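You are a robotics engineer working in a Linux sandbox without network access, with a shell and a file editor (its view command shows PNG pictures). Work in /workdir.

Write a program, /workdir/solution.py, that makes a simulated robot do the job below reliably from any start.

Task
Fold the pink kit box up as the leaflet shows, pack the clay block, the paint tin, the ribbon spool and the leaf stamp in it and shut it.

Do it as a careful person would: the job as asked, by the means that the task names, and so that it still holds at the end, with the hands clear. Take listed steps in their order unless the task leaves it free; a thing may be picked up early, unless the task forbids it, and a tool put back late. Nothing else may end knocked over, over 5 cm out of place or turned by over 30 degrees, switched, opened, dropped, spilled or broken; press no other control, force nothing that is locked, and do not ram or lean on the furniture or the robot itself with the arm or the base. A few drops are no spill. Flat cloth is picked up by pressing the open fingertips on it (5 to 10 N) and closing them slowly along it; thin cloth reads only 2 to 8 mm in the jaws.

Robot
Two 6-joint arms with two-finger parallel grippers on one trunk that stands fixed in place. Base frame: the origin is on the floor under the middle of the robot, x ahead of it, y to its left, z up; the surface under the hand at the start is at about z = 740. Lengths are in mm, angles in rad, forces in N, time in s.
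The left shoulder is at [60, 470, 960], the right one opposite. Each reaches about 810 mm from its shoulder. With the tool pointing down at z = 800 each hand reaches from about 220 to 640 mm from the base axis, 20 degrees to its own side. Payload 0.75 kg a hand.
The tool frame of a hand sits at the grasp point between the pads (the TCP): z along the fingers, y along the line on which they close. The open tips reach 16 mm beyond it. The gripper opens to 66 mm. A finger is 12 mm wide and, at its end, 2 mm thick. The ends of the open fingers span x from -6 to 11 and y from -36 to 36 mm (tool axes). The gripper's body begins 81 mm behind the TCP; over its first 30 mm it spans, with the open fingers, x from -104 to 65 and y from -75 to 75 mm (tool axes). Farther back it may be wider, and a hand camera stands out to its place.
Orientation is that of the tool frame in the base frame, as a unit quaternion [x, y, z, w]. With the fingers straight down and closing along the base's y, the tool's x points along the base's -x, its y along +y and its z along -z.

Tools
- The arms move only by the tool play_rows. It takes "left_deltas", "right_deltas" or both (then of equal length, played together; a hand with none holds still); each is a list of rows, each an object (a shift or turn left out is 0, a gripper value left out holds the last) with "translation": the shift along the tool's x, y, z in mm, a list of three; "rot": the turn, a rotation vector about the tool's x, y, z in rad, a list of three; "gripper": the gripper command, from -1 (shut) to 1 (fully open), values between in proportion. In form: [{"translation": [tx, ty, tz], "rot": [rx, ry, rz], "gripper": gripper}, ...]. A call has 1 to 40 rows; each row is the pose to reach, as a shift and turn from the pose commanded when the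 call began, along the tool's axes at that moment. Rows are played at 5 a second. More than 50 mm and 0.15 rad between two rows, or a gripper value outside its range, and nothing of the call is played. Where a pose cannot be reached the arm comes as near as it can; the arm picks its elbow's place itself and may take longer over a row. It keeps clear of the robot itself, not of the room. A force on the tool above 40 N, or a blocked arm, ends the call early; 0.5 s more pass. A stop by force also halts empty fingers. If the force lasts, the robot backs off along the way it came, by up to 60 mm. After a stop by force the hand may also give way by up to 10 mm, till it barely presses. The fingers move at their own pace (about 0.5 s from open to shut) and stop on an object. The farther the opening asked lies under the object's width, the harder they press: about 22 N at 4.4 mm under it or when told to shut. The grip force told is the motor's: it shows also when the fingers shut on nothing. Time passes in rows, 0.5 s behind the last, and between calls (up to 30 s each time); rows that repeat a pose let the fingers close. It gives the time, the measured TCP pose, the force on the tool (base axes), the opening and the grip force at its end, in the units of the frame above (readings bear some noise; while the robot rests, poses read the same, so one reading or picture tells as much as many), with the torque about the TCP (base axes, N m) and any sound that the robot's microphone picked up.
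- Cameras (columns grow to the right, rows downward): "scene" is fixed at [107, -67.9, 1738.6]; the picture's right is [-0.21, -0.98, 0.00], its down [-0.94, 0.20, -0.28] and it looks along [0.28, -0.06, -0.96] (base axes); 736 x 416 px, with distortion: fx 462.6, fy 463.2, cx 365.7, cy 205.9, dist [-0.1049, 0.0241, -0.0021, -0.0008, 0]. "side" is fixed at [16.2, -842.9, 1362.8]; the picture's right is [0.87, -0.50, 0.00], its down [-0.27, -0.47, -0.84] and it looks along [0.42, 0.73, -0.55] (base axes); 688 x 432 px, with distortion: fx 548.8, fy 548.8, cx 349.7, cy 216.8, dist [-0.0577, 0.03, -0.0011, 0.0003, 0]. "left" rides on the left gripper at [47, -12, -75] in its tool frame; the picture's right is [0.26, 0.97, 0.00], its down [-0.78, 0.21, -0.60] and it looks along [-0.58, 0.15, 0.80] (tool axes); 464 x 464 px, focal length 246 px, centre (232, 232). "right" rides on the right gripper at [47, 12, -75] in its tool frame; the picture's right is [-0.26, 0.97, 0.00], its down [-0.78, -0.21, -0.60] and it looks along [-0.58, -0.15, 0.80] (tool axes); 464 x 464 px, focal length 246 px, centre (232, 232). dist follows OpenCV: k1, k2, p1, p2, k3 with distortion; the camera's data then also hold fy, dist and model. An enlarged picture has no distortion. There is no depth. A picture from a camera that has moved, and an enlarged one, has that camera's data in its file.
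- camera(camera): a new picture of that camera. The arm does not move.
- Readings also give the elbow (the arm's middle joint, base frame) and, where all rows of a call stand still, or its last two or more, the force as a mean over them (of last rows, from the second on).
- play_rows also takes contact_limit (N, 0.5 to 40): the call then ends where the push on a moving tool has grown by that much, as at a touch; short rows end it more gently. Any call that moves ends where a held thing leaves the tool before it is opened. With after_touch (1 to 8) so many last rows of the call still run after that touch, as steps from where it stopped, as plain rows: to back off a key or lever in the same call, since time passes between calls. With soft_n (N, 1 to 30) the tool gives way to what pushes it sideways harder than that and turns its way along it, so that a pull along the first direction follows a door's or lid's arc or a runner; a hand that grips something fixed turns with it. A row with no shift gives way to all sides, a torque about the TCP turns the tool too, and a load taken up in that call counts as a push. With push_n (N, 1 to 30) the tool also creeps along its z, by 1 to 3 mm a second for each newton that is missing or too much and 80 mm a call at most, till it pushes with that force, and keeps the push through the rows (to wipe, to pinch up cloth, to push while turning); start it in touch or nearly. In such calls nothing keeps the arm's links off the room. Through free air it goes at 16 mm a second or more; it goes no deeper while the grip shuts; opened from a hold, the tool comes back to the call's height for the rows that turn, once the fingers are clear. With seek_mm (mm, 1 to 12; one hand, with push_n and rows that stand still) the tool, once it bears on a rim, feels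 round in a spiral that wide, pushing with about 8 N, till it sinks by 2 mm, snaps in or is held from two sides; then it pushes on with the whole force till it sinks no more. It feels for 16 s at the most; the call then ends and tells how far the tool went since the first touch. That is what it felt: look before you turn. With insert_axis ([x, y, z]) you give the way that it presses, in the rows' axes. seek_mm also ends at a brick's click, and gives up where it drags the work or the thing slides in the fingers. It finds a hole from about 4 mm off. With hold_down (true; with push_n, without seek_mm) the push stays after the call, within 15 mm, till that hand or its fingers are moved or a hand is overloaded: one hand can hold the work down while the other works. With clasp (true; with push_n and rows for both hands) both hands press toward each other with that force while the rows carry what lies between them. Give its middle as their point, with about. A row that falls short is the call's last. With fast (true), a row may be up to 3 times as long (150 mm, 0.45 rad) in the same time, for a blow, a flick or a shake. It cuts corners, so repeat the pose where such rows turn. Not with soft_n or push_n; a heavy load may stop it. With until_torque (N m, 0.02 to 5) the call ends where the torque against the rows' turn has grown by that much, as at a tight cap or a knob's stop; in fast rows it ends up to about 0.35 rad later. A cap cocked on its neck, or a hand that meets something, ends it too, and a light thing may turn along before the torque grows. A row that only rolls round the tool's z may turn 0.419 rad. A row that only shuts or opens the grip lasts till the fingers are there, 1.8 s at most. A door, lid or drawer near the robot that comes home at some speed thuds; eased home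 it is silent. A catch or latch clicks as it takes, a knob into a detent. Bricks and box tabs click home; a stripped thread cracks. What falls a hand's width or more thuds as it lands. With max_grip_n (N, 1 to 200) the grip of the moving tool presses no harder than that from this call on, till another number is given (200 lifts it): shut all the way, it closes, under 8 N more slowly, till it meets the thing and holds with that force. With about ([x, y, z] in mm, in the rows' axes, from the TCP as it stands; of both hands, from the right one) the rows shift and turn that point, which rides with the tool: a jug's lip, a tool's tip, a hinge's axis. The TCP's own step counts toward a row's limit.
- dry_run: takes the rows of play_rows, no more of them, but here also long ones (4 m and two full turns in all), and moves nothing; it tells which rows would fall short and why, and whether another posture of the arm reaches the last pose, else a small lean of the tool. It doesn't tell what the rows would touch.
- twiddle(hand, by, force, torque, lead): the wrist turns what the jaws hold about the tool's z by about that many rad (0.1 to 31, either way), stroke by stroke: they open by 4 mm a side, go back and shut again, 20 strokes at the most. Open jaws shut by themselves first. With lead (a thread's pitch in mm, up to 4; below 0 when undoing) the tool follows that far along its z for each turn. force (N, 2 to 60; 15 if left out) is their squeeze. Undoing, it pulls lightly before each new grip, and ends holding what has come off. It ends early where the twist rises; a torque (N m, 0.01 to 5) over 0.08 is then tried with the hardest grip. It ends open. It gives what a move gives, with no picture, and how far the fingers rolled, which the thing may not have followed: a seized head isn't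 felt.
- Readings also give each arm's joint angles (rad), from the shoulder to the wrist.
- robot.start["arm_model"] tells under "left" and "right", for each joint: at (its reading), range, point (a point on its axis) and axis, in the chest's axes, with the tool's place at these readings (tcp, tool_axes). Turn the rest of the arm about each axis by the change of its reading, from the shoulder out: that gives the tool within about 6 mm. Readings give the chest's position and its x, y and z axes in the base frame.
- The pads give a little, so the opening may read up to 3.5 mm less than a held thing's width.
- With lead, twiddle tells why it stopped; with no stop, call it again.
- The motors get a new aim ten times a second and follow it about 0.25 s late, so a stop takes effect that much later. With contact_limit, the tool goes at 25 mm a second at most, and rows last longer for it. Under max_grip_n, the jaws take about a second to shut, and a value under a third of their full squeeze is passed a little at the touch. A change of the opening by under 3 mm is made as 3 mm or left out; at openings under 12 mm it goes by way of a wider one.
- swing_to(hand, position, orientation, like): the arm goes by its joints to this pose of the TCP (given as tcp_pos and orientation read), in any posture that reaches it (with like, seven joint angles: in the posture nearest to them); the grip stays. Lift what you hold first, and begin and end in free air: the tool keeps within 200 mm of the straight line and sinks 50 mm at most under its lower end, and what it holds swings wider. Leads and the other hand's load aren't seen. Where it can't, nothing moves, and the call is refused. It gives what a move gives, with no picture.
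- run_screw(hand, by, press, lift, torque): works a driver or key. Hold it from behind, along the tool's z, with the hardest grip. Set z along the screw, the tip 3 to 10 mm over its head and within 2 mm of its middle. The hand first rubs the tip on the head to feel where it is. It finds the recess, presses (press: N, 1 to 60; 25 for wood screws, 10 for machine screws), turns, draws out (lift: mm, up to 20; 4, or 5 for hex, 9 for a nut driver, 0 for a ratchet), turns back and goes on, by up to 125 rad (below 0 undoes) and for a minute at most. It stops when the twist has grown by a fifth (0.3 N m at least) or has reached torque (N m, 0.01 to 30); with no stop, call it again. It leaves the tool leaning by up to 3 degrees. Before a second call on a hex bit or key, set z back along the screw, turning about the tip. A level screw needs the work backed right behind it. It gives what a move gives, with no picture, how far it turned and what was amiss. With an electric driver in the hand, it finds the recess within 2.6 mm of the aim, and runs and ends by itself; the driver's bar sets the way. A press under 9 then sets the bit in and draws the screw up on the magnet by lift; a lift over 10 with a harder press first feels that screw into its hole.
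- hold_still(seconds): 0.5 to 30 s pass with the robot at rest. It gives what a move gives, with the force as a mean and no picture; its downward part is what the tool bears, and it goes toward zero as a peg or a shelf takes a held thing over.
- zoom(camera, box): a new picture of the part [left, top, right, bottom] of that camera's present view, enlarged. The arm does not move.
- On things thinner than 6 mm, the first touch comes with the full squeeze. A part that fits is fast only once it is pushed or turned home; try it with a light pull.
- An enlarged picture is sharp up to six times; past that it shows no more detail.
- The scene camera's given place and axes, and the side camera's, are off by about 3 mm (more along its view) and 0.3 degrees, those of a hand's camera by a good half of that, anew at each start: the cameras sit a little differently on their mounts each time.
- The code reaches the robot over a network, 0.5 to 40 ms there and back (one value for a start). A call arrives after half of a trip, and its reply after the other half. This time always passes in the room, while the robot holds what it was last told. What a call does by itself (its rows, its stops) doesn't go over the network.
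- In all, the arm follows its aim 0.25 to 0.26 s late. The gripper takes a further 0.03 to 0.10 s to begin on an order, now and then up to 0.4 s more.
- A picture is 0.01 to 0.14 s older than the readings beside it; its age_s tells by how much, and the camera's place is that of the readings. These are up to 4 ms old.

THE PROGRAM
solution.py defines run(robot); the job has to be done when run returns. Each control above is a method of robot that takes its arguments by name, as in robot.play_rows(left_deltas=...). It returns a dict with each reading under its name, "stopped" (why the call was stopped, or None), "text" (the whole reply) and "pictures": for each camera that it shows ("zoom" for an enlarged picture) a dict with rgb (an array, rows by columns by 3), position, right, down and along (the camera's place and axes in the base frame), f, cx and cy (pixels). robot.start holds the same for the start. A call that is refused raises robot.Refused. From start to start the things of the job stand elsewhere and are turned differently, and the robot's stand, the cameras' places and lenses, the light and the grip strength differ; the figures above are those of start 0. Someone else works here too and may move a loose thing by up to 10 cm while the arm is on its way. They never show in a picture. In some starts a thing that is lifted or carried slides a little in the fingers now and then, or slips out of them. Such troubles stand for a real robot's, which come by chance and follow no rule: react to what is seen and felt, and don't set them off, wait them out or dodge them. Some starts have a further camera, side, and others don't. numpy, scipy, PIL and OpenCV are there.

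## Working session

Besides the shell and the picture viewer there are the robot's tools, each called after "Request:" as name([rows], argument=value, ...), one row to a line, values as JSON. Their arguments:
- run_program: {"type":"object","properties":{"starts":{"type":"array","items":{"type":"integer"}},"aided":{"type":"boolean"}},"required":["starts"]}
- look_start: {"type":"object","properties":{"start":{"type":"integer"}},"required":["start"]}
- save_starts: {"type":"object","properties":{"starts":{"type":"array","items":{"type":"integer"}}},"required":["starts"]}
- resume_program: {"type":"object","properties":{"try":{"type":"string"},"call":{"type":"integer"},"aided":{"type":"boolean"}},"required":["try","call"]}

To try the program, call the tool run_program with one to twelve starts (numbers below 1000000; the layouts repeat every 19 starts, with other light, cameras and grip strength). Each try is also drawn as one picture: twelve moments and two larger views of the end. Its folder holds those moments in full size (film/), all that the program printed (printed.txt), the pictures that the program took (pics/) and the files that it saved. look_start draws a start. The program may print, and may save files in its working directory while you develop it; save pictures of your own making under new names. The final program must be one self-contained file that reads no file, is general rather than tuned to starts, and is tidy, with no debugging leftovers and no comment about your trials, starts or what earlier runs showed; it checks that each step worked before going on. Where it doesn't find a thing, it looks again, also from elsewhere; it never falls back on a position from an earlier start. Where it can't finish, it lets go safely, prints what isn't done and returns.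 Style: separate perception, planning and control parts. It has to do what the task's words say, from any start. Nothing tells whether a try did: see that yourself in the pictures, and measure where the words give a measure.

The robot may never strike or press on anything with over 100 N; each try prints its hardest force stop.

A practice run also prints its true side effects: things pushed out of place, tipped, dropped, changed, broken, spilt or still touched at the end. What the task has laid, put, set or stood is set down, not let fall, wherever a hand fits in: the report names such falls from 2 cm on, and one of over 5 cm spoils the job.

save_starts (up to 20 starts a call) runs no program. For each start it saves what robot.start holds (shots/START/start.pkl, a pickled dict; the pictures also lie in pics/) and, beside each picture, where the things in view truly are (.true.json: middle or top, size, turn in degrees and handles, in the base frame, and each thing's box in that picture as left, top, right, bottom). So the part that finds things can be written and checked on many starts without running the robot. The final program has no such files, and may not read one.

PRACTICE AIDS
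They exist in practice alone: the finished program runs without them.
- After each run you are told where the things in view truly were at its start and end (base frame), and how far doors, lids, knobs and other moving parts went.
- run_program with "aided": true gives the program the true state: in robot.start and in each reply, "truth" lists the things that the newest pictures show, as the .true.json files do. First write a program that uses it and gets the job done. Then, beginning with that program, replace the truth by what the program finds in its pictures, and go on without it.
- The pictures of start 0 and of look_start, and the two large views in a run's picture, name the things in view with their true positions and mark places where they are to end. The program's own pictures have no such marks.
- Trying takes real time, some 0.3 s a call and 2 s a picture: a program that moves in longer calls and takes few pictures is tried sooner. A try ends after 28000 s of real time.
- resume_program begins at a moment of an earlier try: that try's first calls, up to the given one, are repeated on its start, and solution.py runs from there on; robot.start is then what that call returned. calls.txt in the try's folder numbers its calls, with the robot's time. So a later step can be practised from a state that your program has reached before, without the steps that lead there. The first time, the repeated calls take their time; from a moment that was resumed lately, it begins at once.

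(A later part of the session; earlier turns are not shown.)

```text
truly, at the end (base frame, mm): pink kit box middle [425.0, -3.0, 741.0], turned 159.0 degrees; clay block middle [405.0, 36.0, 752.0], turned -20.0 degrees; pink kit box inside top [424.0, -5.0, 743.0], turned 159.0 degrees; paint tin middle [436.0, -62.0, 752.0], turned 140.0 degrees; ribbon spool middle [376.0, -37.0, 752.0], turned -127.0 degrees; leaf stamp middle [477.0, 8.0, 752.0], turned -141.0 degrees; pink kit box right front ear middle [404.0, 100.0, 766.0], turned to 89.6 degrees (shut 90.0, open 0.0); pink kit box wall top middle [457.0, 79.0, 789.0], turned to 91.6 degrees (shut 90.0, open 0.0); leaflet middle [469.0, -500.0, 873.0], turned -143.0 degrees; pink kit box front wall middle [458.0, 83.0, 766.0], turned to 89.4 degrees (shut 90.0, open 0.0); pink kit box lid flap middle [454.0, 72.0, 771.0], turned to 87.5 degrees (shut 90.0, open 0.0); pink kit box inner wall middle [456.0, 76.0, 766.0], turned to 87.5 degrees (shut 90.0, open 0.0); pink kit box right side middle [344.0, 29.0, 766.0], turned to 89.5 degrees (shut 90.0, open 0.0); pink kit box right lid wing middle [347.0, 24.0, 771.0], turned to 88.4 degrees (shut 90.0, open 0.0); pink kit box left front ear middle [511.0, 58.0, 766.0], turned to 89.6 degrees (shut 90.0, open 0.0); pink kit box lid middle [423.0, -9.0, 790.0], turned to 92.1 degrees (shut 90.0, open 0.0)
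truly, parts that move: pink kit box wall top turns from 90 (shut) to 0 (open) degrees: -0 at the start, -0 to 98.2 on the way, 91.6 at the end; pink kit box inner wall turns from 90 (shut) to 0 (open) degrees: 0 at the start, 0 to 107.4 on the way, 87.5 at the end; pink kit box front wall turns from 90 (shut) to 0 (open) degrees: -0 at the start, -0.1 to 90.8 on the way, 89.4 at the end; pink kit box right front ear turns from 90 (shut) to 0 (open) degrees: -0 at the start, -0.1 to 91 on the way, 89.6 at the end; pink kit box left front ear turns from 90 (shut) to 0 (open) degrees: -0 at the start, -1.3 to 90.9 on the way, 89.6 at the end; pink kit box left side turns from 90 (shut) to 0 (open) degrees: 0 at the start, 0 to 135.2 on the way, 89.5 at the end; pink kit box right side turns from 90 (shut) to 0 (open) degrees: 0 at the start, 0 to 132 on the way, 89.5 at the end; pink kit box left back ear turns from 90 (shut) to 0 (open) degrees: 0 at the start, -1.3 to 172 on the way, 93.3 at the end
packing the things: a move ended early: stopped in row 1 (left hand): the held thing left the tool; the commanded pose is now the measured one
packing the things: a move ended early: stopped in row 2 (left hand): the held thing left the tool; the commanded pose is now the measured one
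The box is folded, packed and shut.

start 136: the program ran to its end; ended at 1085 s after 443 calls; force stops 1, the hardest at 40 N; side effects: none; picture: runs/083_start136/film.png
truly, at the start (base frame, mm): pink kit box middle [279.0, -139.0, 741.0], turned 154.0 degrees; clay block middle [431.0, 75.0, 749.0], turned -44.0 degrees; pink kit box inside top [278.0, -140.0, 743.0], turned 154.0 degrees; paint tin middle [527.0, 82.0, 749.0], turned -170.0 degrees; ribbon spool middle [533.0, -130.0, 749.0], turned -141.0 degrees; leaf stamp middle [554.0, -13.0, 749.0], turned -136.0 degrees; pink kit box inner wall middle [355.0, 14.0, 741.0], turned to 0.0 degrees (shut 90.0, open 0.0); pink kit box wall top middle [343.0, -10.0, 741.0], turned to -0.0 degrees (shut 90.0, open 0.0); pink kit box front wall middle [330.0, -35.0, 741.0], turned to -0.0 degrees (shut 90.0, open 0.0); pink kit box right front ear middle [232.0, 16.0, 741.0], turned to -0.0 degrees (shut 90.0, open 0.0); pink kit box left front ear middle [430.0, -82.0, 741.0], turned to -0.0 degrees (shut 90.0, open 0.0); pink kit box left side middle [378.0, -188.0, 741.0], turned to 0.0 degrees (shut 90.0, open 0.0); pink kit box back wall middle [228.0, -242.0, 741.0], turned to -0.0 degrees (shut 90.0, open 0.0); pink kit box right side middle [180.0, -90.0, 741.0], turned to 0.0 degrees (shut 90.0, open 0.0); pink kit box left back ear middle [327.0, -291.0, 741.0], turned to 0.0 degrees (shut 90.0, open 0.0); pink kit box lid middle [179.0, -341.0, 741.0], turned to 0.0 degrees (shut 90.0, open 0.0)
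truly, at the end (base frame, mm): pink kit box middle [417.0, -1.0, 741.0], turned 155.0 degrees; clay block middle [401.0, 40.0, 752.0], turned -25.0 degrees; pink kit box inside top [416.0, -2.0, 743.0], turned 155.0 degrees; paint tin middle [429.0, -44.0, 752.0], turned 165.0 degrees; ribbon spool middle [367.0, -32.0, 752.0], turned -106.0 degrees; leaf stamp middle [465.0, 5.0, 752.0], turned -175.0 degrees; pink kit box right front ear middle [402.0, 104.0, 766.0], turned to 89.6 degrees (shut 90.0, open 0.0); leaflet middle [419.0, -536.0, 873.0], turned -145.0 degrees; pink kit box wall top middle [454.0, 80.0, 789.0], turned to 92.1 degrees (shut 90.0, open 0.0); pink kit box front wall middle [455.0, 83.0, 766.0], turned to 89.4 degrees (shut 90.0, open 0.0); pink kit box lid flap middle [451.0, 72.0, 771.0], turned to 87.6 degrees (shut 90.0, open 0.0); pink kit box inner wall middle [452.0, 76.0, 766.0], turned to 87.0 degrees (shut 90.0, open 0.0); pink kit box right side middle [338.0, 35.0, 766.0], turned to 89.5 degrees (shut 90.0, open 0.0); pink kit box right lid wing middle [341.0, 30.0, 772.0], turned to 90.2 degrees (shut 90.0, open 0.0); pink kit box left front ear middle [506.0, 55.0, 766.0], turned to 89.6 degrees (shut 90.0, open 0.0); pink kit box lid middle [414.0, -7.0, 790.0], turned to 92.0 degrees (shut 90.0, open 0.0)
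truly, parts that move: pink kit box inner wall turns from 90 (shut) to 0 (open) degrees: 0 at the start, 0 to 107.6 on the way, 87 at the end; pink kit box wall top turns from 90 (shut) to 0 (open) degrees: -0 at the start, -0 to 98.3 on the way, 92.1 at the end; pink kit box front wall turns from 90 (shut) to 0 (open) degrees: -0 at the start, -0.1 to 90.9 on the way, 89.4 at the end; pink kit box right front ear turns from 90 (shut) to 0 (open) degrees: -0 at the start, -0.1 to 91.3 on the way, 89.6 at the end; pink kit box left front ear turns from 90 (shut) to 0 (open) degrees: -0 at the start, -1.4 to 91.2 on the way, 89.6 at the end; pink kit box left side turns from 90 (shut) to 0 (open) degrees: 0 at the start, 0 to 135.5 on the way, 89.5 at the end; pink kit box back wall turns from 90 (shut) to 0 (open) degrees: -0 at the start, -0.4 to 83.1 on the way, 13.5 at the end; pink kit box right side turns from 90 (shut) to 0 (open) degrees: 0 at the start, 0 to 131.2 on the way, 89.5 at the end
setting the paint tin aside: the paint tin is not in the grip
folding the left-hand wing: a move ended early: stopped in row 1 (right hand): the force on the tool passed its limit at 40 N (the readings are from after the stop); the commanded pose is now the measured one
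packing the things: a move ended early: stopped in row 8 (right hand): the held thing left the tool; the commanded pose is now the measured one
The box is folded, packed and shut.

start 137: the program ran to its end; ended at 1104 s after 427 calls; force stops 0; side effects: none; picture: runs/083_start137/film.png
truly, at the start (base frame, mm): pink kit box middle [283.0, -152.0, 741.0], turned 130.0 degrees; clay block middle [516.0, 105.0, 749.0], turned -56.0 degrees; pink kit box inside top [282.0, -153.0, 743.0], turned 130.0 degrees; paint tin middle [486.0, -10.0, 749.0], turned -144.0 degrees; ribbon spool middle [528.0, -137.0, 749.0], turned -140.0 degrees; leaf stamp middle [625.0, -89.0, 749.0], turned -121.0 degrees; pink kit box right front ear middle [303.0, 8.0, 741.0], turned to -0.0 degrees (shut 90.0, open 0.0); leaflet middle [467.0, -459.0, 873.0], turned -134.0 degrees; pink kit box inner wall middle [414.0, -44.0, 741.0], turned to 0.0 degrees (shut 90.0, open 0.0); pink kit box wall top middle [393.0, -61.0, 741.0], turned to -0.0 degrees (shut 90.0, open 0.0); pink kit box left side middle [353.0, -237.0, 741.0], turned to 0.0 degrees (shut 90.0, open 0.0); pink kit box front wall middle [372.0, -78.0, 741.0], turned to -0.0 degrees (shut 90.0, open 0.0); pink kit box left front ear middle [444.0, -162.0, 741.0], turned to -0.0 degrees (shut 90.0, open 0.0); pink kit box right side middle [212.0, -67.0, 741.0], turned to 0.0 degrees (shut 90.0, open 0.0); pink kit box left back ear middle [265.0, -311.0, 741.0], turned to 0.0 degrees (shut 90.0, open 0.0); pink kit box back wall middle [194.0, -226.0, 741.0], turned to -0.0 degrees (shut 90.0, open 0.0)
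truly, at the end (base frame, mm): pink kit box middle [421.0, -13.0, 741.0], turned 156.0 degrees; clay block middle [399.0, 24.0, 752.0], turned -24.0 degrees; pink kit box inside top [420.0, -14.0, 743.0], turned 156.0 degrees; paint tin middle [430.0, -62.0, 752.0], turned -138.0 degrees; ribbon spool middle [369.0, -44.0, 752.0], turned 15.0 degrees; leaf stamp middle [467.0, -13.0, 752.0], turned -145.0 degrees; pink kit box right front ear middle [405.0, 91.0, 766.0], turned to 89.6 degrees (shut 90.0, open 0.0); leaflet middle [467.0, -459.0, 873.0], turned -134.0 degrees; pink kit box wall top middle [457.0, 68.0, 790.0], turned to 88.7 degrees (shut 90.0, open 0.0); pink kit box front wall middle [459.0, 71.0, 766.0], turned to 89.4 degrees (shut 90.0, open 0.0); pink kit box lid flap middle [454.0, 60.0, 772.0], turned to 87.8 degrees (shut 90.0, open 0.0); pink kit box inner wall middle [456.0, 64.0, 766.0], turned to 90.4 degrees (shut 90.0, open 0.0); pink kit box right side middle [342.0, 23.0, 766.0], turned to 89.6 degrees (shut 90.0, open 0.0); pink kit box right lid wing middle [344.0, 18.0, 772.0], turned to 88.0 degrees (shut 90.0, open 0.0); pink kit box left front ear middle [509.0, 44.0, 766.0], turned to 89.6 degrees (shut 90.0, open 0.0); pink kit box lid middle [418.0, -19.0, 790.0], turned to 91.8 degrees (shut 90.0, open 0.0)
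truly, parts that move: pink kit box right front ear turns from 90 (shut) to 0 (open) degrees: -0 at the start, -0.2 to 94.7 on the way, 89.6 at the end; pink kit box inner wall turns from 90 (shut) to 0 (open) degrees: 0 at the start, 0 to 107.8 on the way, 90.4 at the end; pink kit box wall top turns from 90 (shut) to 0 (open) degrees: -0 at the start, -0 to 98.2 on the way, 88.7 at the end; pink kit box left side turns from 90 (shut) to 0 (open) degrees: 0 at the start, 0 to 136 on the way, 89.6 at the end; pink kit box front wall turns from 90 (shut) to 0 (open) degrees: -0 at the start, -0.1 to 92 on the way, 89.4 at the end; pink kit box left front ear turns from 90 (shut) to 0 (open) degrees: -0 at the start, -3.4 to 94.3 on the way, 89.6 at the end; pink kit box right side turns from 90 (shut) to 0 (open) degrees: 0 at the start, 0 to 132 on the way, 89.6 at the end; pink kit box left back ear turns from 90 (shut) to 0 (open) degrees: 0 at the start, -3.3 to 172 on the way, 92.9 at the end
The box is folded, packed and shut.

start 138: the program ran to its end; ended at 1040 s after 414 calls; force stops 0; side effects: none; picture: runs/083_start138/film.png
truly, at the start (base frame, mm): pink kit box middle [331.0, -135.0, 741.0], turned 140.0 degrees; clay block middle [491.0, 110.0, 749.0], turned -37.0 degrees; pink kit box inside top [330.0, -136.0, 743.0], turned 140.0 degrees; paint tin middle [553.0, 53.0, 749.0], turned -134.0 degrees; ribbon spool middle [524.0, -193.0, 749.0], turned -118.0 degrees; leaf stamp middle [597.0, -105.0, 749.0], turned -106.0 degrees; pink kit box right front ear middle [323.0, 27.0, 741.0], turned to -0.0 degrees (shut 90.0, open 0.0); pink kit box wall top middle [423.0, -26.0, 741.0], turned to -0.0 degrees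 (shut 90.0, open 0.0); pink kit box inner wall middle [441.0, -5.0, 741.0], turned to 0.0 degrees (shut 90.0, open 0.0); pink kit box front wall middle [406.0, -46.0, 741.0], turned to -0.0 degrees (shut 90.0, open 0.0); pink kit box left side middle [415.0, -206.0, 741.0], turned to 0.0 degrees (shut 90.0, open 0.0); pink kit box left back ear middle [340.0, -294.0, 741.0], turned to 0.0 degrees (shut 90.0, open 0.0); pink kit box right side middle [246.0, -63.0, 741.0], turned to 0.0 degrees (shut 90.0, open 0.0); pink kit box back wall middle [256.0, -223.0, 741.0], turned to -0.0 degrees (shut 90.0, open 0.0); pink kit box left front ear middle [491.0, -117.0, 741.0], turned to -0.0 degrees (shut 90.0, open 0.0); pink kit box left lid wing middle [259.0, -375.0, 741.0], turned to 0.0 degrees (shut 90.0, open 0.0)
truly, at the end (base frame, mm): pink kit box middle [413.0, -14.0, 741.0], turned 153.0 degrees; clay block middle [393.0, 21.0, 752.0], turned -27.0 degrees; pink kit box inside top [412.0, -16.0, 743.0], turned 153.0 degrees; paint tin middle [419.0, -64.0, 752.0], turned -161.0 degrees; ribbon spool middle [360.0, -44.0, 752.0], turned -115.0 degrees; leaf stamp middle [462.0, -11.0, 752.0], turned -148.0 degrees; pink kit box right front ear middle [402.0, 91.0, 766.0], turned to 89.6 degrees (shut 90.0, open 0.0); pink kit box wall top middle [453.0, 64.0, 790.0], turned to 88.5 degrees (shut 90.0, open 0.0); leaflet middle [489.0, -474.0, 873.0], turned -128.0 degrees; pink kit box front wall middle [455.0, 67.0, 766.0], turned to 89.4 degrees (shut 90.0, open 0.0); pink kit box inner wall middle [452.0, 61.0, 766.0], turned to 90.6 degrees (shut 90.0, open 0.0); pink kit box lid flap middle [450.0, 58.0, 763.0], turned to 88.8 degrees (shut 90.0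, open 0.0); pink kit box right side middle [336.0, 26.0, 766.0], turned to 89.5 degrees (shut 90.0, open 0.0); pink kit box left front ear middle [504.0, 38.0, 766.0], turned to 89.6 degrees (shut 90.0, open 0.0); pink kit box lid middle [411.0, -18.0, 786.0], turned to 91.6 degrees (shut 90.0, open 0.0); pink kit box back wall middle [371.0, -95.0, 766.0], turned to 90.6 degrees (shut 90.0, open 0.0)
truly, parts that move: pink kit box right front ear turns from 90 (shut) to 0 (open) degrees: -0 at the start, -0.1 to 90.8 on the way, 89.6 at the end; pink kit box wall top turns from 90 (shut) to 0 (open) degrees: -0 at the start, -0 to 98.1 on the way, 88.5 at the end; pink kit box inner wall turns from 90 (shut) to 0 (open) degrees: 0 at the start, 0 to 107.4 on the way, 90.6 at the end; pink kit box front wall turns from 90 (shut) to 0 (open) degrees: -0 at the start, -0.1 to 90.7 on the way, 89.4 at the end; pink kit box left side turns from 90 (shut) to 0 (open) degrees: 0 at the start, 0 to 135.2 on the way, 89.5 at the end; pink kit box left back ear turns from 90 (shut) to 0 (open) degrees: 0 at the start, -2.1 to 172 on the way, 93.1 at the end; pink kit box right side turns from 90 (shut) to 0 (open) degrees: 0 at the start, 0 to 132.6 on the way, 89.5 at the end; pink kit box back wall turns from 90 (shut) to 0 (open) degrees: -0 at the start, -0.7 to 90.6 on the way, 90.6 at the end
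The box is folded, packed and shut.

start 139: the program ran to its end; ended at 1093 s after 432 calls; force stops 0; side effects: none; picture: runs/083_start139/film.png
truly, at the start (base frame, mm): pink kit box middle [301.0, -93.0, 741.0], turned 125.0 degrees; clay block middle [422.0, 122.0, 749.0], turned -45.0 degrees; pink kit box inside top [300.0, -94.0, 743.0], turned 125.0 degrees; paint tin middle [507.0, 62.0, 749.0], turned -158.0 degrees; ribbon spool middle [435.0, -231.0, 749.0], turned -169.0 degrees; leaf stamp middle [621.0, -104.0, 749.0], turned -129.0 degrees; pink kit box right front ear middle [333.0, 65.0, 741.0], turned to -0.0 degrees (shut 90.0, open 0.0); pink kit box wall top middle [418.0, -11.0, 741.0], turned to -0.0 degrees (shut 90.0, open 0.0); pink kit box left side middle [365.0, -184.0, 741.0], turned to 0.0 degrees (shut 90.0, open 0.0); pink kit box inner wall middle [440.0, 5.0, 741.0], turned to 0.0 degrees (shut 90.0, open 0.0); pink kit box front wall middle [396.0, -26.0, 741.0], turned to -0.0 degrees (shut 90.0, open 0.0); pink kit box right side middle [237.0, -3.0, 741.0], turned to 0.0 degrees (shut 90.0, open 0.0); pink kit box left back ear middle [271.0, -250.0, 741.0], turned to 0.0 degrees (shut 90.0, open 0.0); pink kit box left front ear middle [461.0, -116.0, 741.0], turned to -0.0 degrees (shut 90.0, open 0.0); pink kit box back wall middle [206.0, -160.0, 741.0], turned to -0.0 degrees (shut 90.0, open 0.0); leaflet middle [490.0, -468.0, 873.0], turned -142.0 degrees
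truly, at the end (base frame, mm): pink kit box middle [433.0, -8.0, 741.0], turned 161.0 degrees; clay block middle [406.0, 25.0, 752.0], turned 162.0 degrees; pink kit box inside top [432.0, -10.0, 743.0], turned 161.0 degrees; paint tin middle [445.0, -53.0, 752.0], turned 152.0 degrees; ribbon spool middle [386.0, -44.0, 752.0], turned -158.0 degrees; leaf stamp middle [481.0, 4.0, 752.0], turned -139.0 degrees; pink kit box right front ear middle [406.0, 94.0, 766.0], turned to 89.6 degrees (shut 90.0, open 0.0); pink kit box wall top middle [461.0, 76.0, 790.0], turned to 89.9 degrees (shut 90.0, open 0.0); leaflet middle [490.0, -468.0, 873.0], turned -142.0 degrees; pink kit box front wall middle [462.0, 79.0, 766.0], turned to 89.4 degrees (shut 90.0, open 0.0); pink kit box lid flap middle [458.0, 68.0, 772.0], turned to 87.7 degrees (shut 90.0, open 0.0); pink kit box inner wall middle [460.0, 72.0, 766.0], turned to 89.3 degrees (shut 90.0, open 0.0); pink kit box right side middle [351.0, 20.0, 766.0], turned to 89.5 degrees (shut 90.0, open 0.0); pink kit box right lid wing middle [353.0, 15.0, 772.0], turned to 87.7 degrees (shut 90.0, open 0.0); pink kit box left front ear middle [515.0, 58.0, 766.0], turned to 89.6 degrees (shut 90.0, open 0.0); pink kit box lid middle [431.0, -15.0, 791.0], turned to 91.8 degrees (shut 90.0, open 0.0)
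truly, parts that move: pink kit box right front ear turns from 90 (shut) to 0 (open) degrees: -0 at the start, -0 to 90.9 on the way, 89.6 at the end; pink kit box wall top turns from 90 (shut) to 0 (open) degrees: -0 at the start, -0 to 98.2 on the way, 89.9 at the end; pink kit box left side turns from 90 (shut) to 0 (open) degrees: 0 at the start, 0 to 139.6 on the way, 89.6 at the end; pink kit box inner wall turns from 90 (shut) to 0 (open) degrees: 0 at the start, 0 to 109.8 on the way, 89.3 at the end; pink kit box front wall turns from 90 (shut) to 0 (open) degrees: -0 at the start, -0.1 to 90.8 on the way, 89.4 at the end; pink kit box right side turns from 90 (shut) to 0 (open) degrees: 0 at the start, 0 to 129.7 on the way, 89.5 at the end; pink kit box left back ear turns from 90 (shut) to 0 (open) degrees: 0 at the start, -10.6 to 172 on the way, 92.8 at the end; pink kit box left front ear turns from 90 (shut) to 0 (open) degrees: -0 at the start, -10.6 to 90.9 on the way, 89.6 at the end
The box is folded, packed and shut.

start 140: the program ran to its end; ended at 1074 s after 417 calls; force stops 0; side effects: none; picture: runs/083_start140/film.png
truly, at the start (base frame, mm): pink kit box middle [286.0, -116.0, 741.0], turned 118.0 degrees; clay block middle [396.0, 90.0, 749.0], turned -16.0 degrees; pink kit box inside top [285.0, -117.0, 743.0], turned 118.0 degrees; paint tin middle [514.0, -10.0, 749.0], turned -152.0 degrees; ribbon spool middle [568.0, -139.0, 749.0], turned -172.0 degrees; leaf stamp middle [624.0, -59.0, 749.0], turned -100.0 degrees; leaflet middle [577.0, -365.0, 873.0], turned -131.0 degrees; pink kit box right front ear middle [339.0, 36.0, 741.0], turned to -0.0 degrees (shut 90.0, open 0.0); pink kit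 box left side middle [338.0, -214.0, 741.0], turned to 0.0 degrees (shut 90.0, open 0.0); pink kit box left front ear middle [442.0, -159.0, 741.0], turned to -0.0 degrees (shut 90.0, open 0.0); pink kit box right side middle [235.0, -18.0, 741.0], turned to 0.0 degrees (shut 90.0, open 0.0); pink kit box wall top middle [413.0, -49.0, 741.0], turned to -0.0 degrees (shut 90.0, open 0.0); pink kit box front wall middle [389.0, -62.0, 741.0], turned to -0.0 degrees (shut 90.0, open 0.0); pink kit box inner wall middle [437.0, -37.0, 741.0], turned to 0.0 degrees (shut 90.0, open 0.0); pink kit box left back ear middle [236.0, -268.0, 741.0], turned to 0.0 degrees (shut 90.0, open 0.0); pink kit box back wall middle [184.0, -170.0, 741.0], turned to -0.0 degrees (shut 90.0, open 0.0)
truly, at the end (base frame, mm): pink kit box middle [418.0, -11.0, 741.0], turned 157.0 degrees; clay block middle [398.0, 22.0, 752.0], turned -24.0 degrees; pink kit box inside top [417.0, -12.0, 743.0], turned 157.0 degrees; paint tin middle [370.0, -42.0, 752.0], turned 154.0 degrees; ribbon spool middle [428.0, -70.0, 752.0], turned 104.0 degrees; leaf stamp middle [474.0, 7.0, 752.0], turned -92.0 degrees; pink kit box right front ear middle [399.0, 93.0, 766.0], turned to 89.6 degrees (shut 90.0, open 0.0); pink kit box wall top middle [452.0, 71.0, 790.0], turned to 88.8 degrees (shut 90.0, open 0.0); pink kit box front wall middle [454.0, 74.0, 766.0], turned to 89.4 degrees (shut 90.0, open 0.0); pink kit box lid flap middle [449.0, 63.0, 772.0], turned to 87.7 degrees (shut 90.0, open 0.0); pink kit box inner wall middle [451.0, 68.0, 766.0], turned to 90.4 degrees (shut 90.0, open 0.0); pink kit box right side middle [338.0, 23.0, 766.0], turned to 89.6 degrees (shut 90.0, open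 0.0); pink kit box left front ear middle [505.0, 49.0, 766.0], turned to 89.6 degrees (shut 90.0, open 0.0); pink kit box lid middle [415.0, -17.0, 790.0], turned to 91.8 degrees (shut 90.0, open 0.0); leaflet middle [577.0, -365.0, 873.0], turned -131.0 degrees; pink kit box back wall middle [382.0, -96.0, 766.0], turned to 87.5 degrees (shut 90.0, open 0.0)
truly, parts that move: pink kit box right front ear turns from 90 (shut) to 0 (open) degrees: -0 at the start, -0.1 to 91.4 on the way, 89.6 at the end; pink kit box left side turns from 90 (shut) to 0 (open) degrees: 0 at the start, 0 to 135.2 on the way, 89.6 at the end; pink kit box left front ear turns from 90 (shut) to 0 (open) degrees: -0 at the start, -2 to 91.4 on the way, 89.6 at the end; pink kit box right side turns from 90 (shut) to 0 (open) degrees: 0 at the start, 0 to 130 on the way, 89.6 at the end; pink kit box wall top turns from 90 (shut) to 0 (open) degrees: -0 at the start, -0 to 98.3 on the way, 88.8 at the end; pink kit box front wall turns from 90 (shut) to 0 (open) degrees: -0 at the start, -0.1 to 90.9 on the way, 89.4 at the end; pink kit box inner wall turns from 90 (shut) to 0 (open) degrees: 0 at the start, 0 to 107.8 on the way, 90.4 at the end; pink kit box left back ear turns from 90 (shut) to 0 (open) degrees: 0 at the start, -2 to 172 on the way, 92.9 at the end
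The box is folded, packed and shut.

start 141: the program ran to its end; ended at 1075 s after 419 calls; force stops 0; side effects: none; picture: runs/083_start141/film.png
truly, at the start (base frame, mm): pink kit box middle [308.0, -152.0, 741.0], turned 115.0 degrees; clay block middle [473.0, 78.0, 749.0], turned -78.0 degrees; pink kit box inside top [307.0, -153.0, 743.0], turned 115.0 degrees; paint tin middle [593.0, -47.0, 749.0], turned -110.0 degrees; ribbon spool middle [630.0, -222.0, 749.0], turned -129.0 degrees; leaf stamp middle [657.0, -131.0, 749.0], turned -100.0 degrees; pink kit box left side middle [355.0, -253.0, 741.0], turned to 0.0 degrees (shut 90.0, open 0.0); pink kit box left front ear middle [461.0, -204.0, 741.0], turned to -0.0 degrees (shut 90.0, open 0.0); pink kit box front wall middle [414.0, -104.0, 741.0], turned to -0.0 degrees (shut 90.0, open 0.0); pink kit box wall top middle [439.0, -93.0, 741.0], turned to -0.0 degrees (shut 90.0, open 0.0); pink kit box left back ear middle [250.0, -301.0, 741.0], turned to 0.0 degrees (shut 90.0, open 0.0); pink kit box back wall middle [203.0, -201.0, 741.0], turned to -0.0 degrees (shut 90.0, open 0.0); pink kit box inner wall middle [463.0, -81.0, 741.0], turned to 0.0 degrees (shut 90.0, open 0.0); pink kit box right side middle [262.0, -52.0, 741.0], turned to 0.0 degrees (shut 90.0, open 0.0); pink kit box right front ear middle [369.0, -3.0, 741.0], turned to -0.0 degrees (shut 90.0, open 0.0); leaflet middle [443.0, -480.0, 873.0], turned -139.0 degrees
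truly, at the end (base frame, mm): pink kit box middle [420.0, -11.0, 741.0], turned 158.0 degrees; clay block middle [398.0, 24.0, 752.0], turned -21.0 degrees; pink kit box inside top [419.0, -12.0, 743.0], turned 158.0 degrees; paint tin middle [433.0, -59.0, 752.0], turned -161.0 degrees; ribbon spool middle [473.0, 0.0, 752.0], turned -151.0 degrees; leaf stamp middle [370.0, -34.0, 752.0], turned -24.0 degrees; pink kit box right front ear middle [399.0, 93.0, 766.0], turned to 89.6 degrees (shut 90.0, open 0.0); leaflet middle [443.0, -480.0, 873.0], turned -139.0 degrees; pink kit box wall top middle [453.0, 72.0, 790.0], turned to 90.0 degrees (shut 90.0, open 0.0); pink kit box front wall middle [454.0, 75.0, 766.0], turned to 89.4 degrees (shut 90.0, open 0.0); pink kit box lid flap middle [450.0, 64.0, 772.0], turned to 87.8 degrees (shut 90.0, open 0.0); pink kit box inner wall middle [451.0, 68.0, 766.0], turned to 89.2 degrees (shut 90.0, open 0.0); pink kit box right side middle [339.0, 22.0, 766.0], turned to 89.6 degrees (shut 90.0, open 0.0); pink kit box right lid wing middle [343.0, 17.0, 772.0], turned to 90.4 degrees (shut 90.0, open 0.0); pink kit box left front ear middle [506.0, 50.0, 766.0], turned to 89.6 degrees (shut 90.0, open 0.0); pink kit box lid middle [417.0, -17.0, 790.0], turned to 91.7 degrees (shut 90.0, open 0.0)
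truly, parts that move: pink kit box left side turns from 90 (shut) to 0 (open) degrees: 0 at the start, 0 to 135.7 on the way, 89.6 at the end; pink kit box left front ear turns from 90 (shut) to 0 (open) degrees: -0 at the start, -3.5 to 90.9 on the way, 89.6 at the end; pink kit box front wall turns from 90 (shut) to 0 (open) degrees: -0 at the start, -0.1 to 90.8 on the way, 89.4 at the end; pink kit box wall top turns from 90 (shut) to 0 (open) degrees: -0 at the start, -0 to 98.3 on the way, 90 at the end; pink kit box left back ear turns from 90 (shut) to 0 (open) degrees: 0 at the start, -3.5 to 172 on the way, 93.1 at the end; pink kit box back wall turns from 90 (shut) to 0 (open) degrees: -0 at the start, -0.6 to 83.2 on the way, 15.3 at the end; pink kit box inner wall turns from 90 (shut) to 0 (open) degrees: 0 at the start, 0 to 107.1 on the way, 89.2 at the end; pink kit box right side turns from 90 (shut) to 0 (open) degrees: 0 at the start, 0 to 132.3 on the way, 89.6 at the end
The box is folded, packed and shut.

start 142: the simulator could not run this start; take another

start 143: the program ran to its end; ended at 1072 s after 427 calls; force stops 1, the hardest at 40 N; side effects: none; picture: runs/083_start143/film.png
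truly, at the start (base frame, mm): pink kit box middle [317.0, -192.0, 741.0], turned 124.0 degrees; clay block middle [433.0, 104.0, 749.0], turned -62.0 degrees; pink kit box inside top [315.0, -193.0, 743.0], turned 124.0 degrees; paint tin middle [535.0, 40.0, 749.0], turned -97.0 degrees; ribbon spool middle [527.0, -194.0, 749.0], turned -135.0 degrees; leaf stamp middle [596.0, -161.0, 749.0], turned -142.0 degrees; pink kit box left side middle [378.0, -284.0, 741.0], turned to 0.0 degrees (shut 90.0, open 0.0); leaflet middle [393.0, -472.0, 873.0], turned -132.0 degrees; pink kit box left front ear middle [476.0, -219.0, 742.0], turned to 0.0 degrees (shut 90.0, open 0.0); pink kit box right front ear middle [353.0, -35.0, 741.0], turned to -0.0 degrees (shut 90.0, open 0.0); pink kit box front wall middle [413.0, -128.0, 741.0], turned to -0.0 degrees (shut 90.0, open 0.0); pink kit box left back ear middle [282.0, -348.0, 741.0], turned to 0.0 degrees (shut 90.0, open 0.0); pink kit box wall top middle [436.0, -112.0, 741.0], turned to -0.0 degrees (shut 90.0, open 0.0); pink kit box inner wall middle [458.0, -97.0, 741.0], turned to -0.0 degrees (shut 90.0, open 0.0); pink kit box right side middle [255.0, -100.0, 741.0], turned to 0.0 degrees (shut 90.0, open 0.0); pink kit box back wall middle [220.0, -256.0, 741.0], turned to 0.0 degrees (shut 90.0, open 0.0)
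truly, at the end (base frame, mm): pink kit box middle [418.0, -13.0, 741.0], turned 160.0 degrees; clay block middle [392.0, 21.0, 752.0], turned 161.0 degrees; pink kit box inside top [418.0, -15.0, 743.0], turned 160.0 degrees; paint tin middle [433.0, -62.0, 752.0], turned -117.0 degrees; ribbon spool middle [373.0, -44.0, 752.0], turned -157.0 degrees; leaf stamp middle [468.0, -4.0, 752.0], turned -140.0 degrees; leaflet middle [393.0, -472.0, 873.0], turned -132.0 degrees; pink kit box right front ear middle [394.0, 90.0, 766.0], turned to 89.6 degrees (shut 90.0, open 0.0); pink kit box wall top middle [448.0, 70.0, 790.0], turned to 90.6 degrees (shut 90.0, open 0.0); pink kit box front wall middle [449.0, 73.0, 766.0], turned to 89.4 degrees (shut 90.0, open 0.0); pink kit box inner wall middle [447.0, 67.0, 766.0], turned to 88.6 degrees (shut 90.0, open 0.0); pink kit box right side middle [337.0, 16.0, 766.0], turned to 89.6 degrees (shut 90.0, open 0.0); pink kit box right lid wing middle [340.0, 13.0, 767.0], turned to 87.8 degrees (shut 90.0, open 0.0); pink kit box left front ear middle [502.0, 51.0, 766.0], turned to 89.6 degrees (shut 90.0, open 0.0); pink kit box lid middle [417.0, -17.0, 786.0], turned to 91.5 degrees (shut 90.0, open 0.0); pink kit box back wall middle [388.0, -99.0, 766.0], turned to 90.7 degrees (shut 90.0, open 0.0)
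truly, parts that move: pink kit box left side turns from 90 (shut) to 0 (open) degrees: 0 at the start, 0 to 136 on the way, 89.6 at the end; pink kit box left front ear turns from 90 (shut) to 0 (open) degrees: 0 at the start, -3.5 to 91.1 on the way, 89.6 at the end; pink kit box right front ear turns from 90 (shut) to 0 (open) degrees: -0 at the start, -0 to 91.2 on the way, 89.6 at the end; pink kit box front wall turns from 90 (shut) to 0 (open) degrees: -0 at the start, -0.1 to 90.9 on the way, 89.4 at the end; pink kit box left back ear turns from 90 (shut) to 0 (open) degrees: 0 at the start, -3.5 to 172 on the way, 93.6 at the end; pink kit box wall top turns from 90 (shut) to 0 (open) degrees: -0 at the start, -0 to 98.3 on the way, 90.6 at the end; pink kit box inner wall turns from 90 (shut) to 0 (open) degrees: -0 at the start, -0 to 109.8 on the way, 88.6 at the end; pink kit box right side turns from 90 (shut) to 0 (open) degrees: 0 at the start, 0 to 132.6 on the way, 89.6 at the end
folding the left-hand wing: a move ended early: stopped in row 18 (right hand): the force on the tool passed its limit at 40 N (the readings are from after the stop); the commanded pose is now the measured one
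The box is folded, packed and shut.

start 144: the program ran to its end; ended at 1251 s after 560 calls; force stops 0; side effects: none; picture: runs/083_start144/film.png
truly, at the start (base frame, mm): pink kit box middle [334.0, -234.0, 741.0], turned 155.0 degrees; clay block middle [505.0, 86.0, 749.0], turned -42.0 degrees; pink kit box inside top [333.0, -236.0, 743.0], turned 155.0 degrees; paint tin middle [425.0, 1.0, 749.0], turned -160.0 degrees; ribbon spool middle [527.0, -194.0, 749.0], turned -135.0 degrees; leaf stamp middle [558.0, -113.0, 749.0], turned -96.0 degrees; pink kit box left side middle [434.0, -281.0, 741.0], turned to 0.0 degrees (shut 90.0, open 0.0); pink kit box back wall middle [285.0, -339.0, 741.0], turned to -0.0 degrees (shut 90.0, open 0.0); pink kit box left back ear middle [385.0, -385.0, 741.0], turned to 0.0 degrees (shut 90.0, open 0.0); leaflet middle [598.0, -358.0, 873.0], turned -130.0 degrees; pink kit box front wall middle [382.0, -129.0, 741.0], turned to -0.0 degrees (shut 90.0, open 0.0); pink kit box left front ear middle [483.0, -174.0, 741.0], turned to -0.0 degrees (shut 90.0, open 0.0); pink kit box right side middle [233.0, -188.0, 741.0], turned to 0.0 degrees (shut 90.0, open 0.0); pink kit box wall top middle [394.0, -104.0, 741.0], turned to -0.0 degrees (shut 90.0, open 0.0); pink kit box right back ear middle [185.0, -292.0, 741.0], turned to 0.0 degrees (shut 90.0, open 0.0); pink kit box inner wall middle [405.0, -80.0, 741.0], turned to 0.0 degrees (shut 90.0, open 0.0)
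truly, at the end (base frame, mm): pink kit box middle [411.0, -10.0, 741.0], turned 151.0 degrees; clay block middle [391.0, 26.0, 752.0], turned -29.0 degrees; pink kit box inside top [410.0, -11.0, 743.0], turned 151.0 degrees; paint tin middle [606.0, 168.0, 749.0], turned -125.0 degrees; ribbon spool middle [600.0, -61.0, 749.0], turned 165.0 degrees; leaf stamp middle [583.0, -147.0, 749.0], turned -156.0 degrees; pink kit box lid flap middle [262.0, -277.0, 815.0], turned to 75.8 degrees (shut 90.0, open 0.0); pink kit box right front ear middle [404.0, 96.0, 766.0], turned to 89.6 degrees (shut 90.0, open 0.0); pink kit box left lid wing middle [375.0, -242.0, 793.0], turned to 90.3 degrees (shut 90.0, open 0.0); pink kit box lid middle [303.0, -204.0, 774.0], turned to 1.9 degrees (shut 90.0, open 0.0); pink kit box wall top middle [454.0, 68.0, 790.0], turned to 88.4 degrees (shut 90.0, open 0.0); pink kit box right lid wing middle [232.0, -162.0, 793.0], turned to 89.2 degrees (shut 90.0, open 0.0); pink kit box front wall middle [456.0, 71.0, 766.0], turned to 89.4 degrees (shut 90.0, open 0.0); pink kit box inner wall middle [453.0, 64.0, 766.0], turned to 90.7 degrees (shut 90.0, open 0.0); pink kit box right side middle [335.0, 33.0, 766.0], turned to 89.1 degrees (shut 90.0, open 0.0); pink kit box left front ear middle [505.0, 39.0, 766.0], turned to 89.6 degrees (shut 90.0, open 0.0)
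truly, parts that move: pink kit box left side turns from 90 (shut) to 0 (open) degrees: 0 at the start, 0 to 135.2 on the way, 89.1 at the end; pink kit box back wall turns from 90 (shut) to 0 (open) degrees: -0 at the start, -0.2 to 82.9 on the way, 12.6 at the end; pink kit box left back ear turns from 90 (shut) to 0 (open) degrees: 0 at the start, -1.3 to 172 on the way, 93.2 at the end; pink kit box front wall turns from 90 (shut) to 0 (open) degrees: -0 at the start, -0.1 to 90.8 on the way, 89.4 at the end; pink kit box left front ear turns from 90 (shut) to 0 (open) degrees: -0 at the start, -1.3 to 91 on the way, 89.6 at the end; pink kit box right side turns from 90 (shut) to 0 (open) degrees: 0 at the start, 0 to 131.5 on the way, 89.1 at the end; pink kit box wall top turns from 90 (shut) to 0 (open) degrees: -0 at the start, -0 to 98.2 on the way, 88.4 at the end; pink kit box right back ear turns from 90 (shut) to 0 (open) degrees: 0 at the start, 0 to 172 on the way, 93.4 at the end
packing the things: a move ended early: stopped in row 6 (left hand): the held thing left the tool; the commanded pose is now the measured one
putting the paint tin back: the left hand does not see the box where it lay
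putting the paint tin back: the left hand does not see the box where it lay
putting the paint tin back: the left hand does not see the box where it lay
putting the paint tin back: the left hand does not see the box where it lay
putting the paint tin back: the left hand does not see the box where it lay
putting the paint tin back: the left hand does not see the box where it lay
putting the paint tin back: the left hand does not see the box where it lay
putting the paint tin back: the left hand does not see the box where it lay
putting the paint tin back: the left hand does not see the box where it lay
putting the paint tin back: the left hand does not see the box where it lay
putting the paint tin back: the left hand does not see the box where it lay
putting the paint tin back: the left hand does not see the box where it lay
Stopped: packing the things did not work. Not done: packing the things, shutting the lid, pressing the lid down.
```

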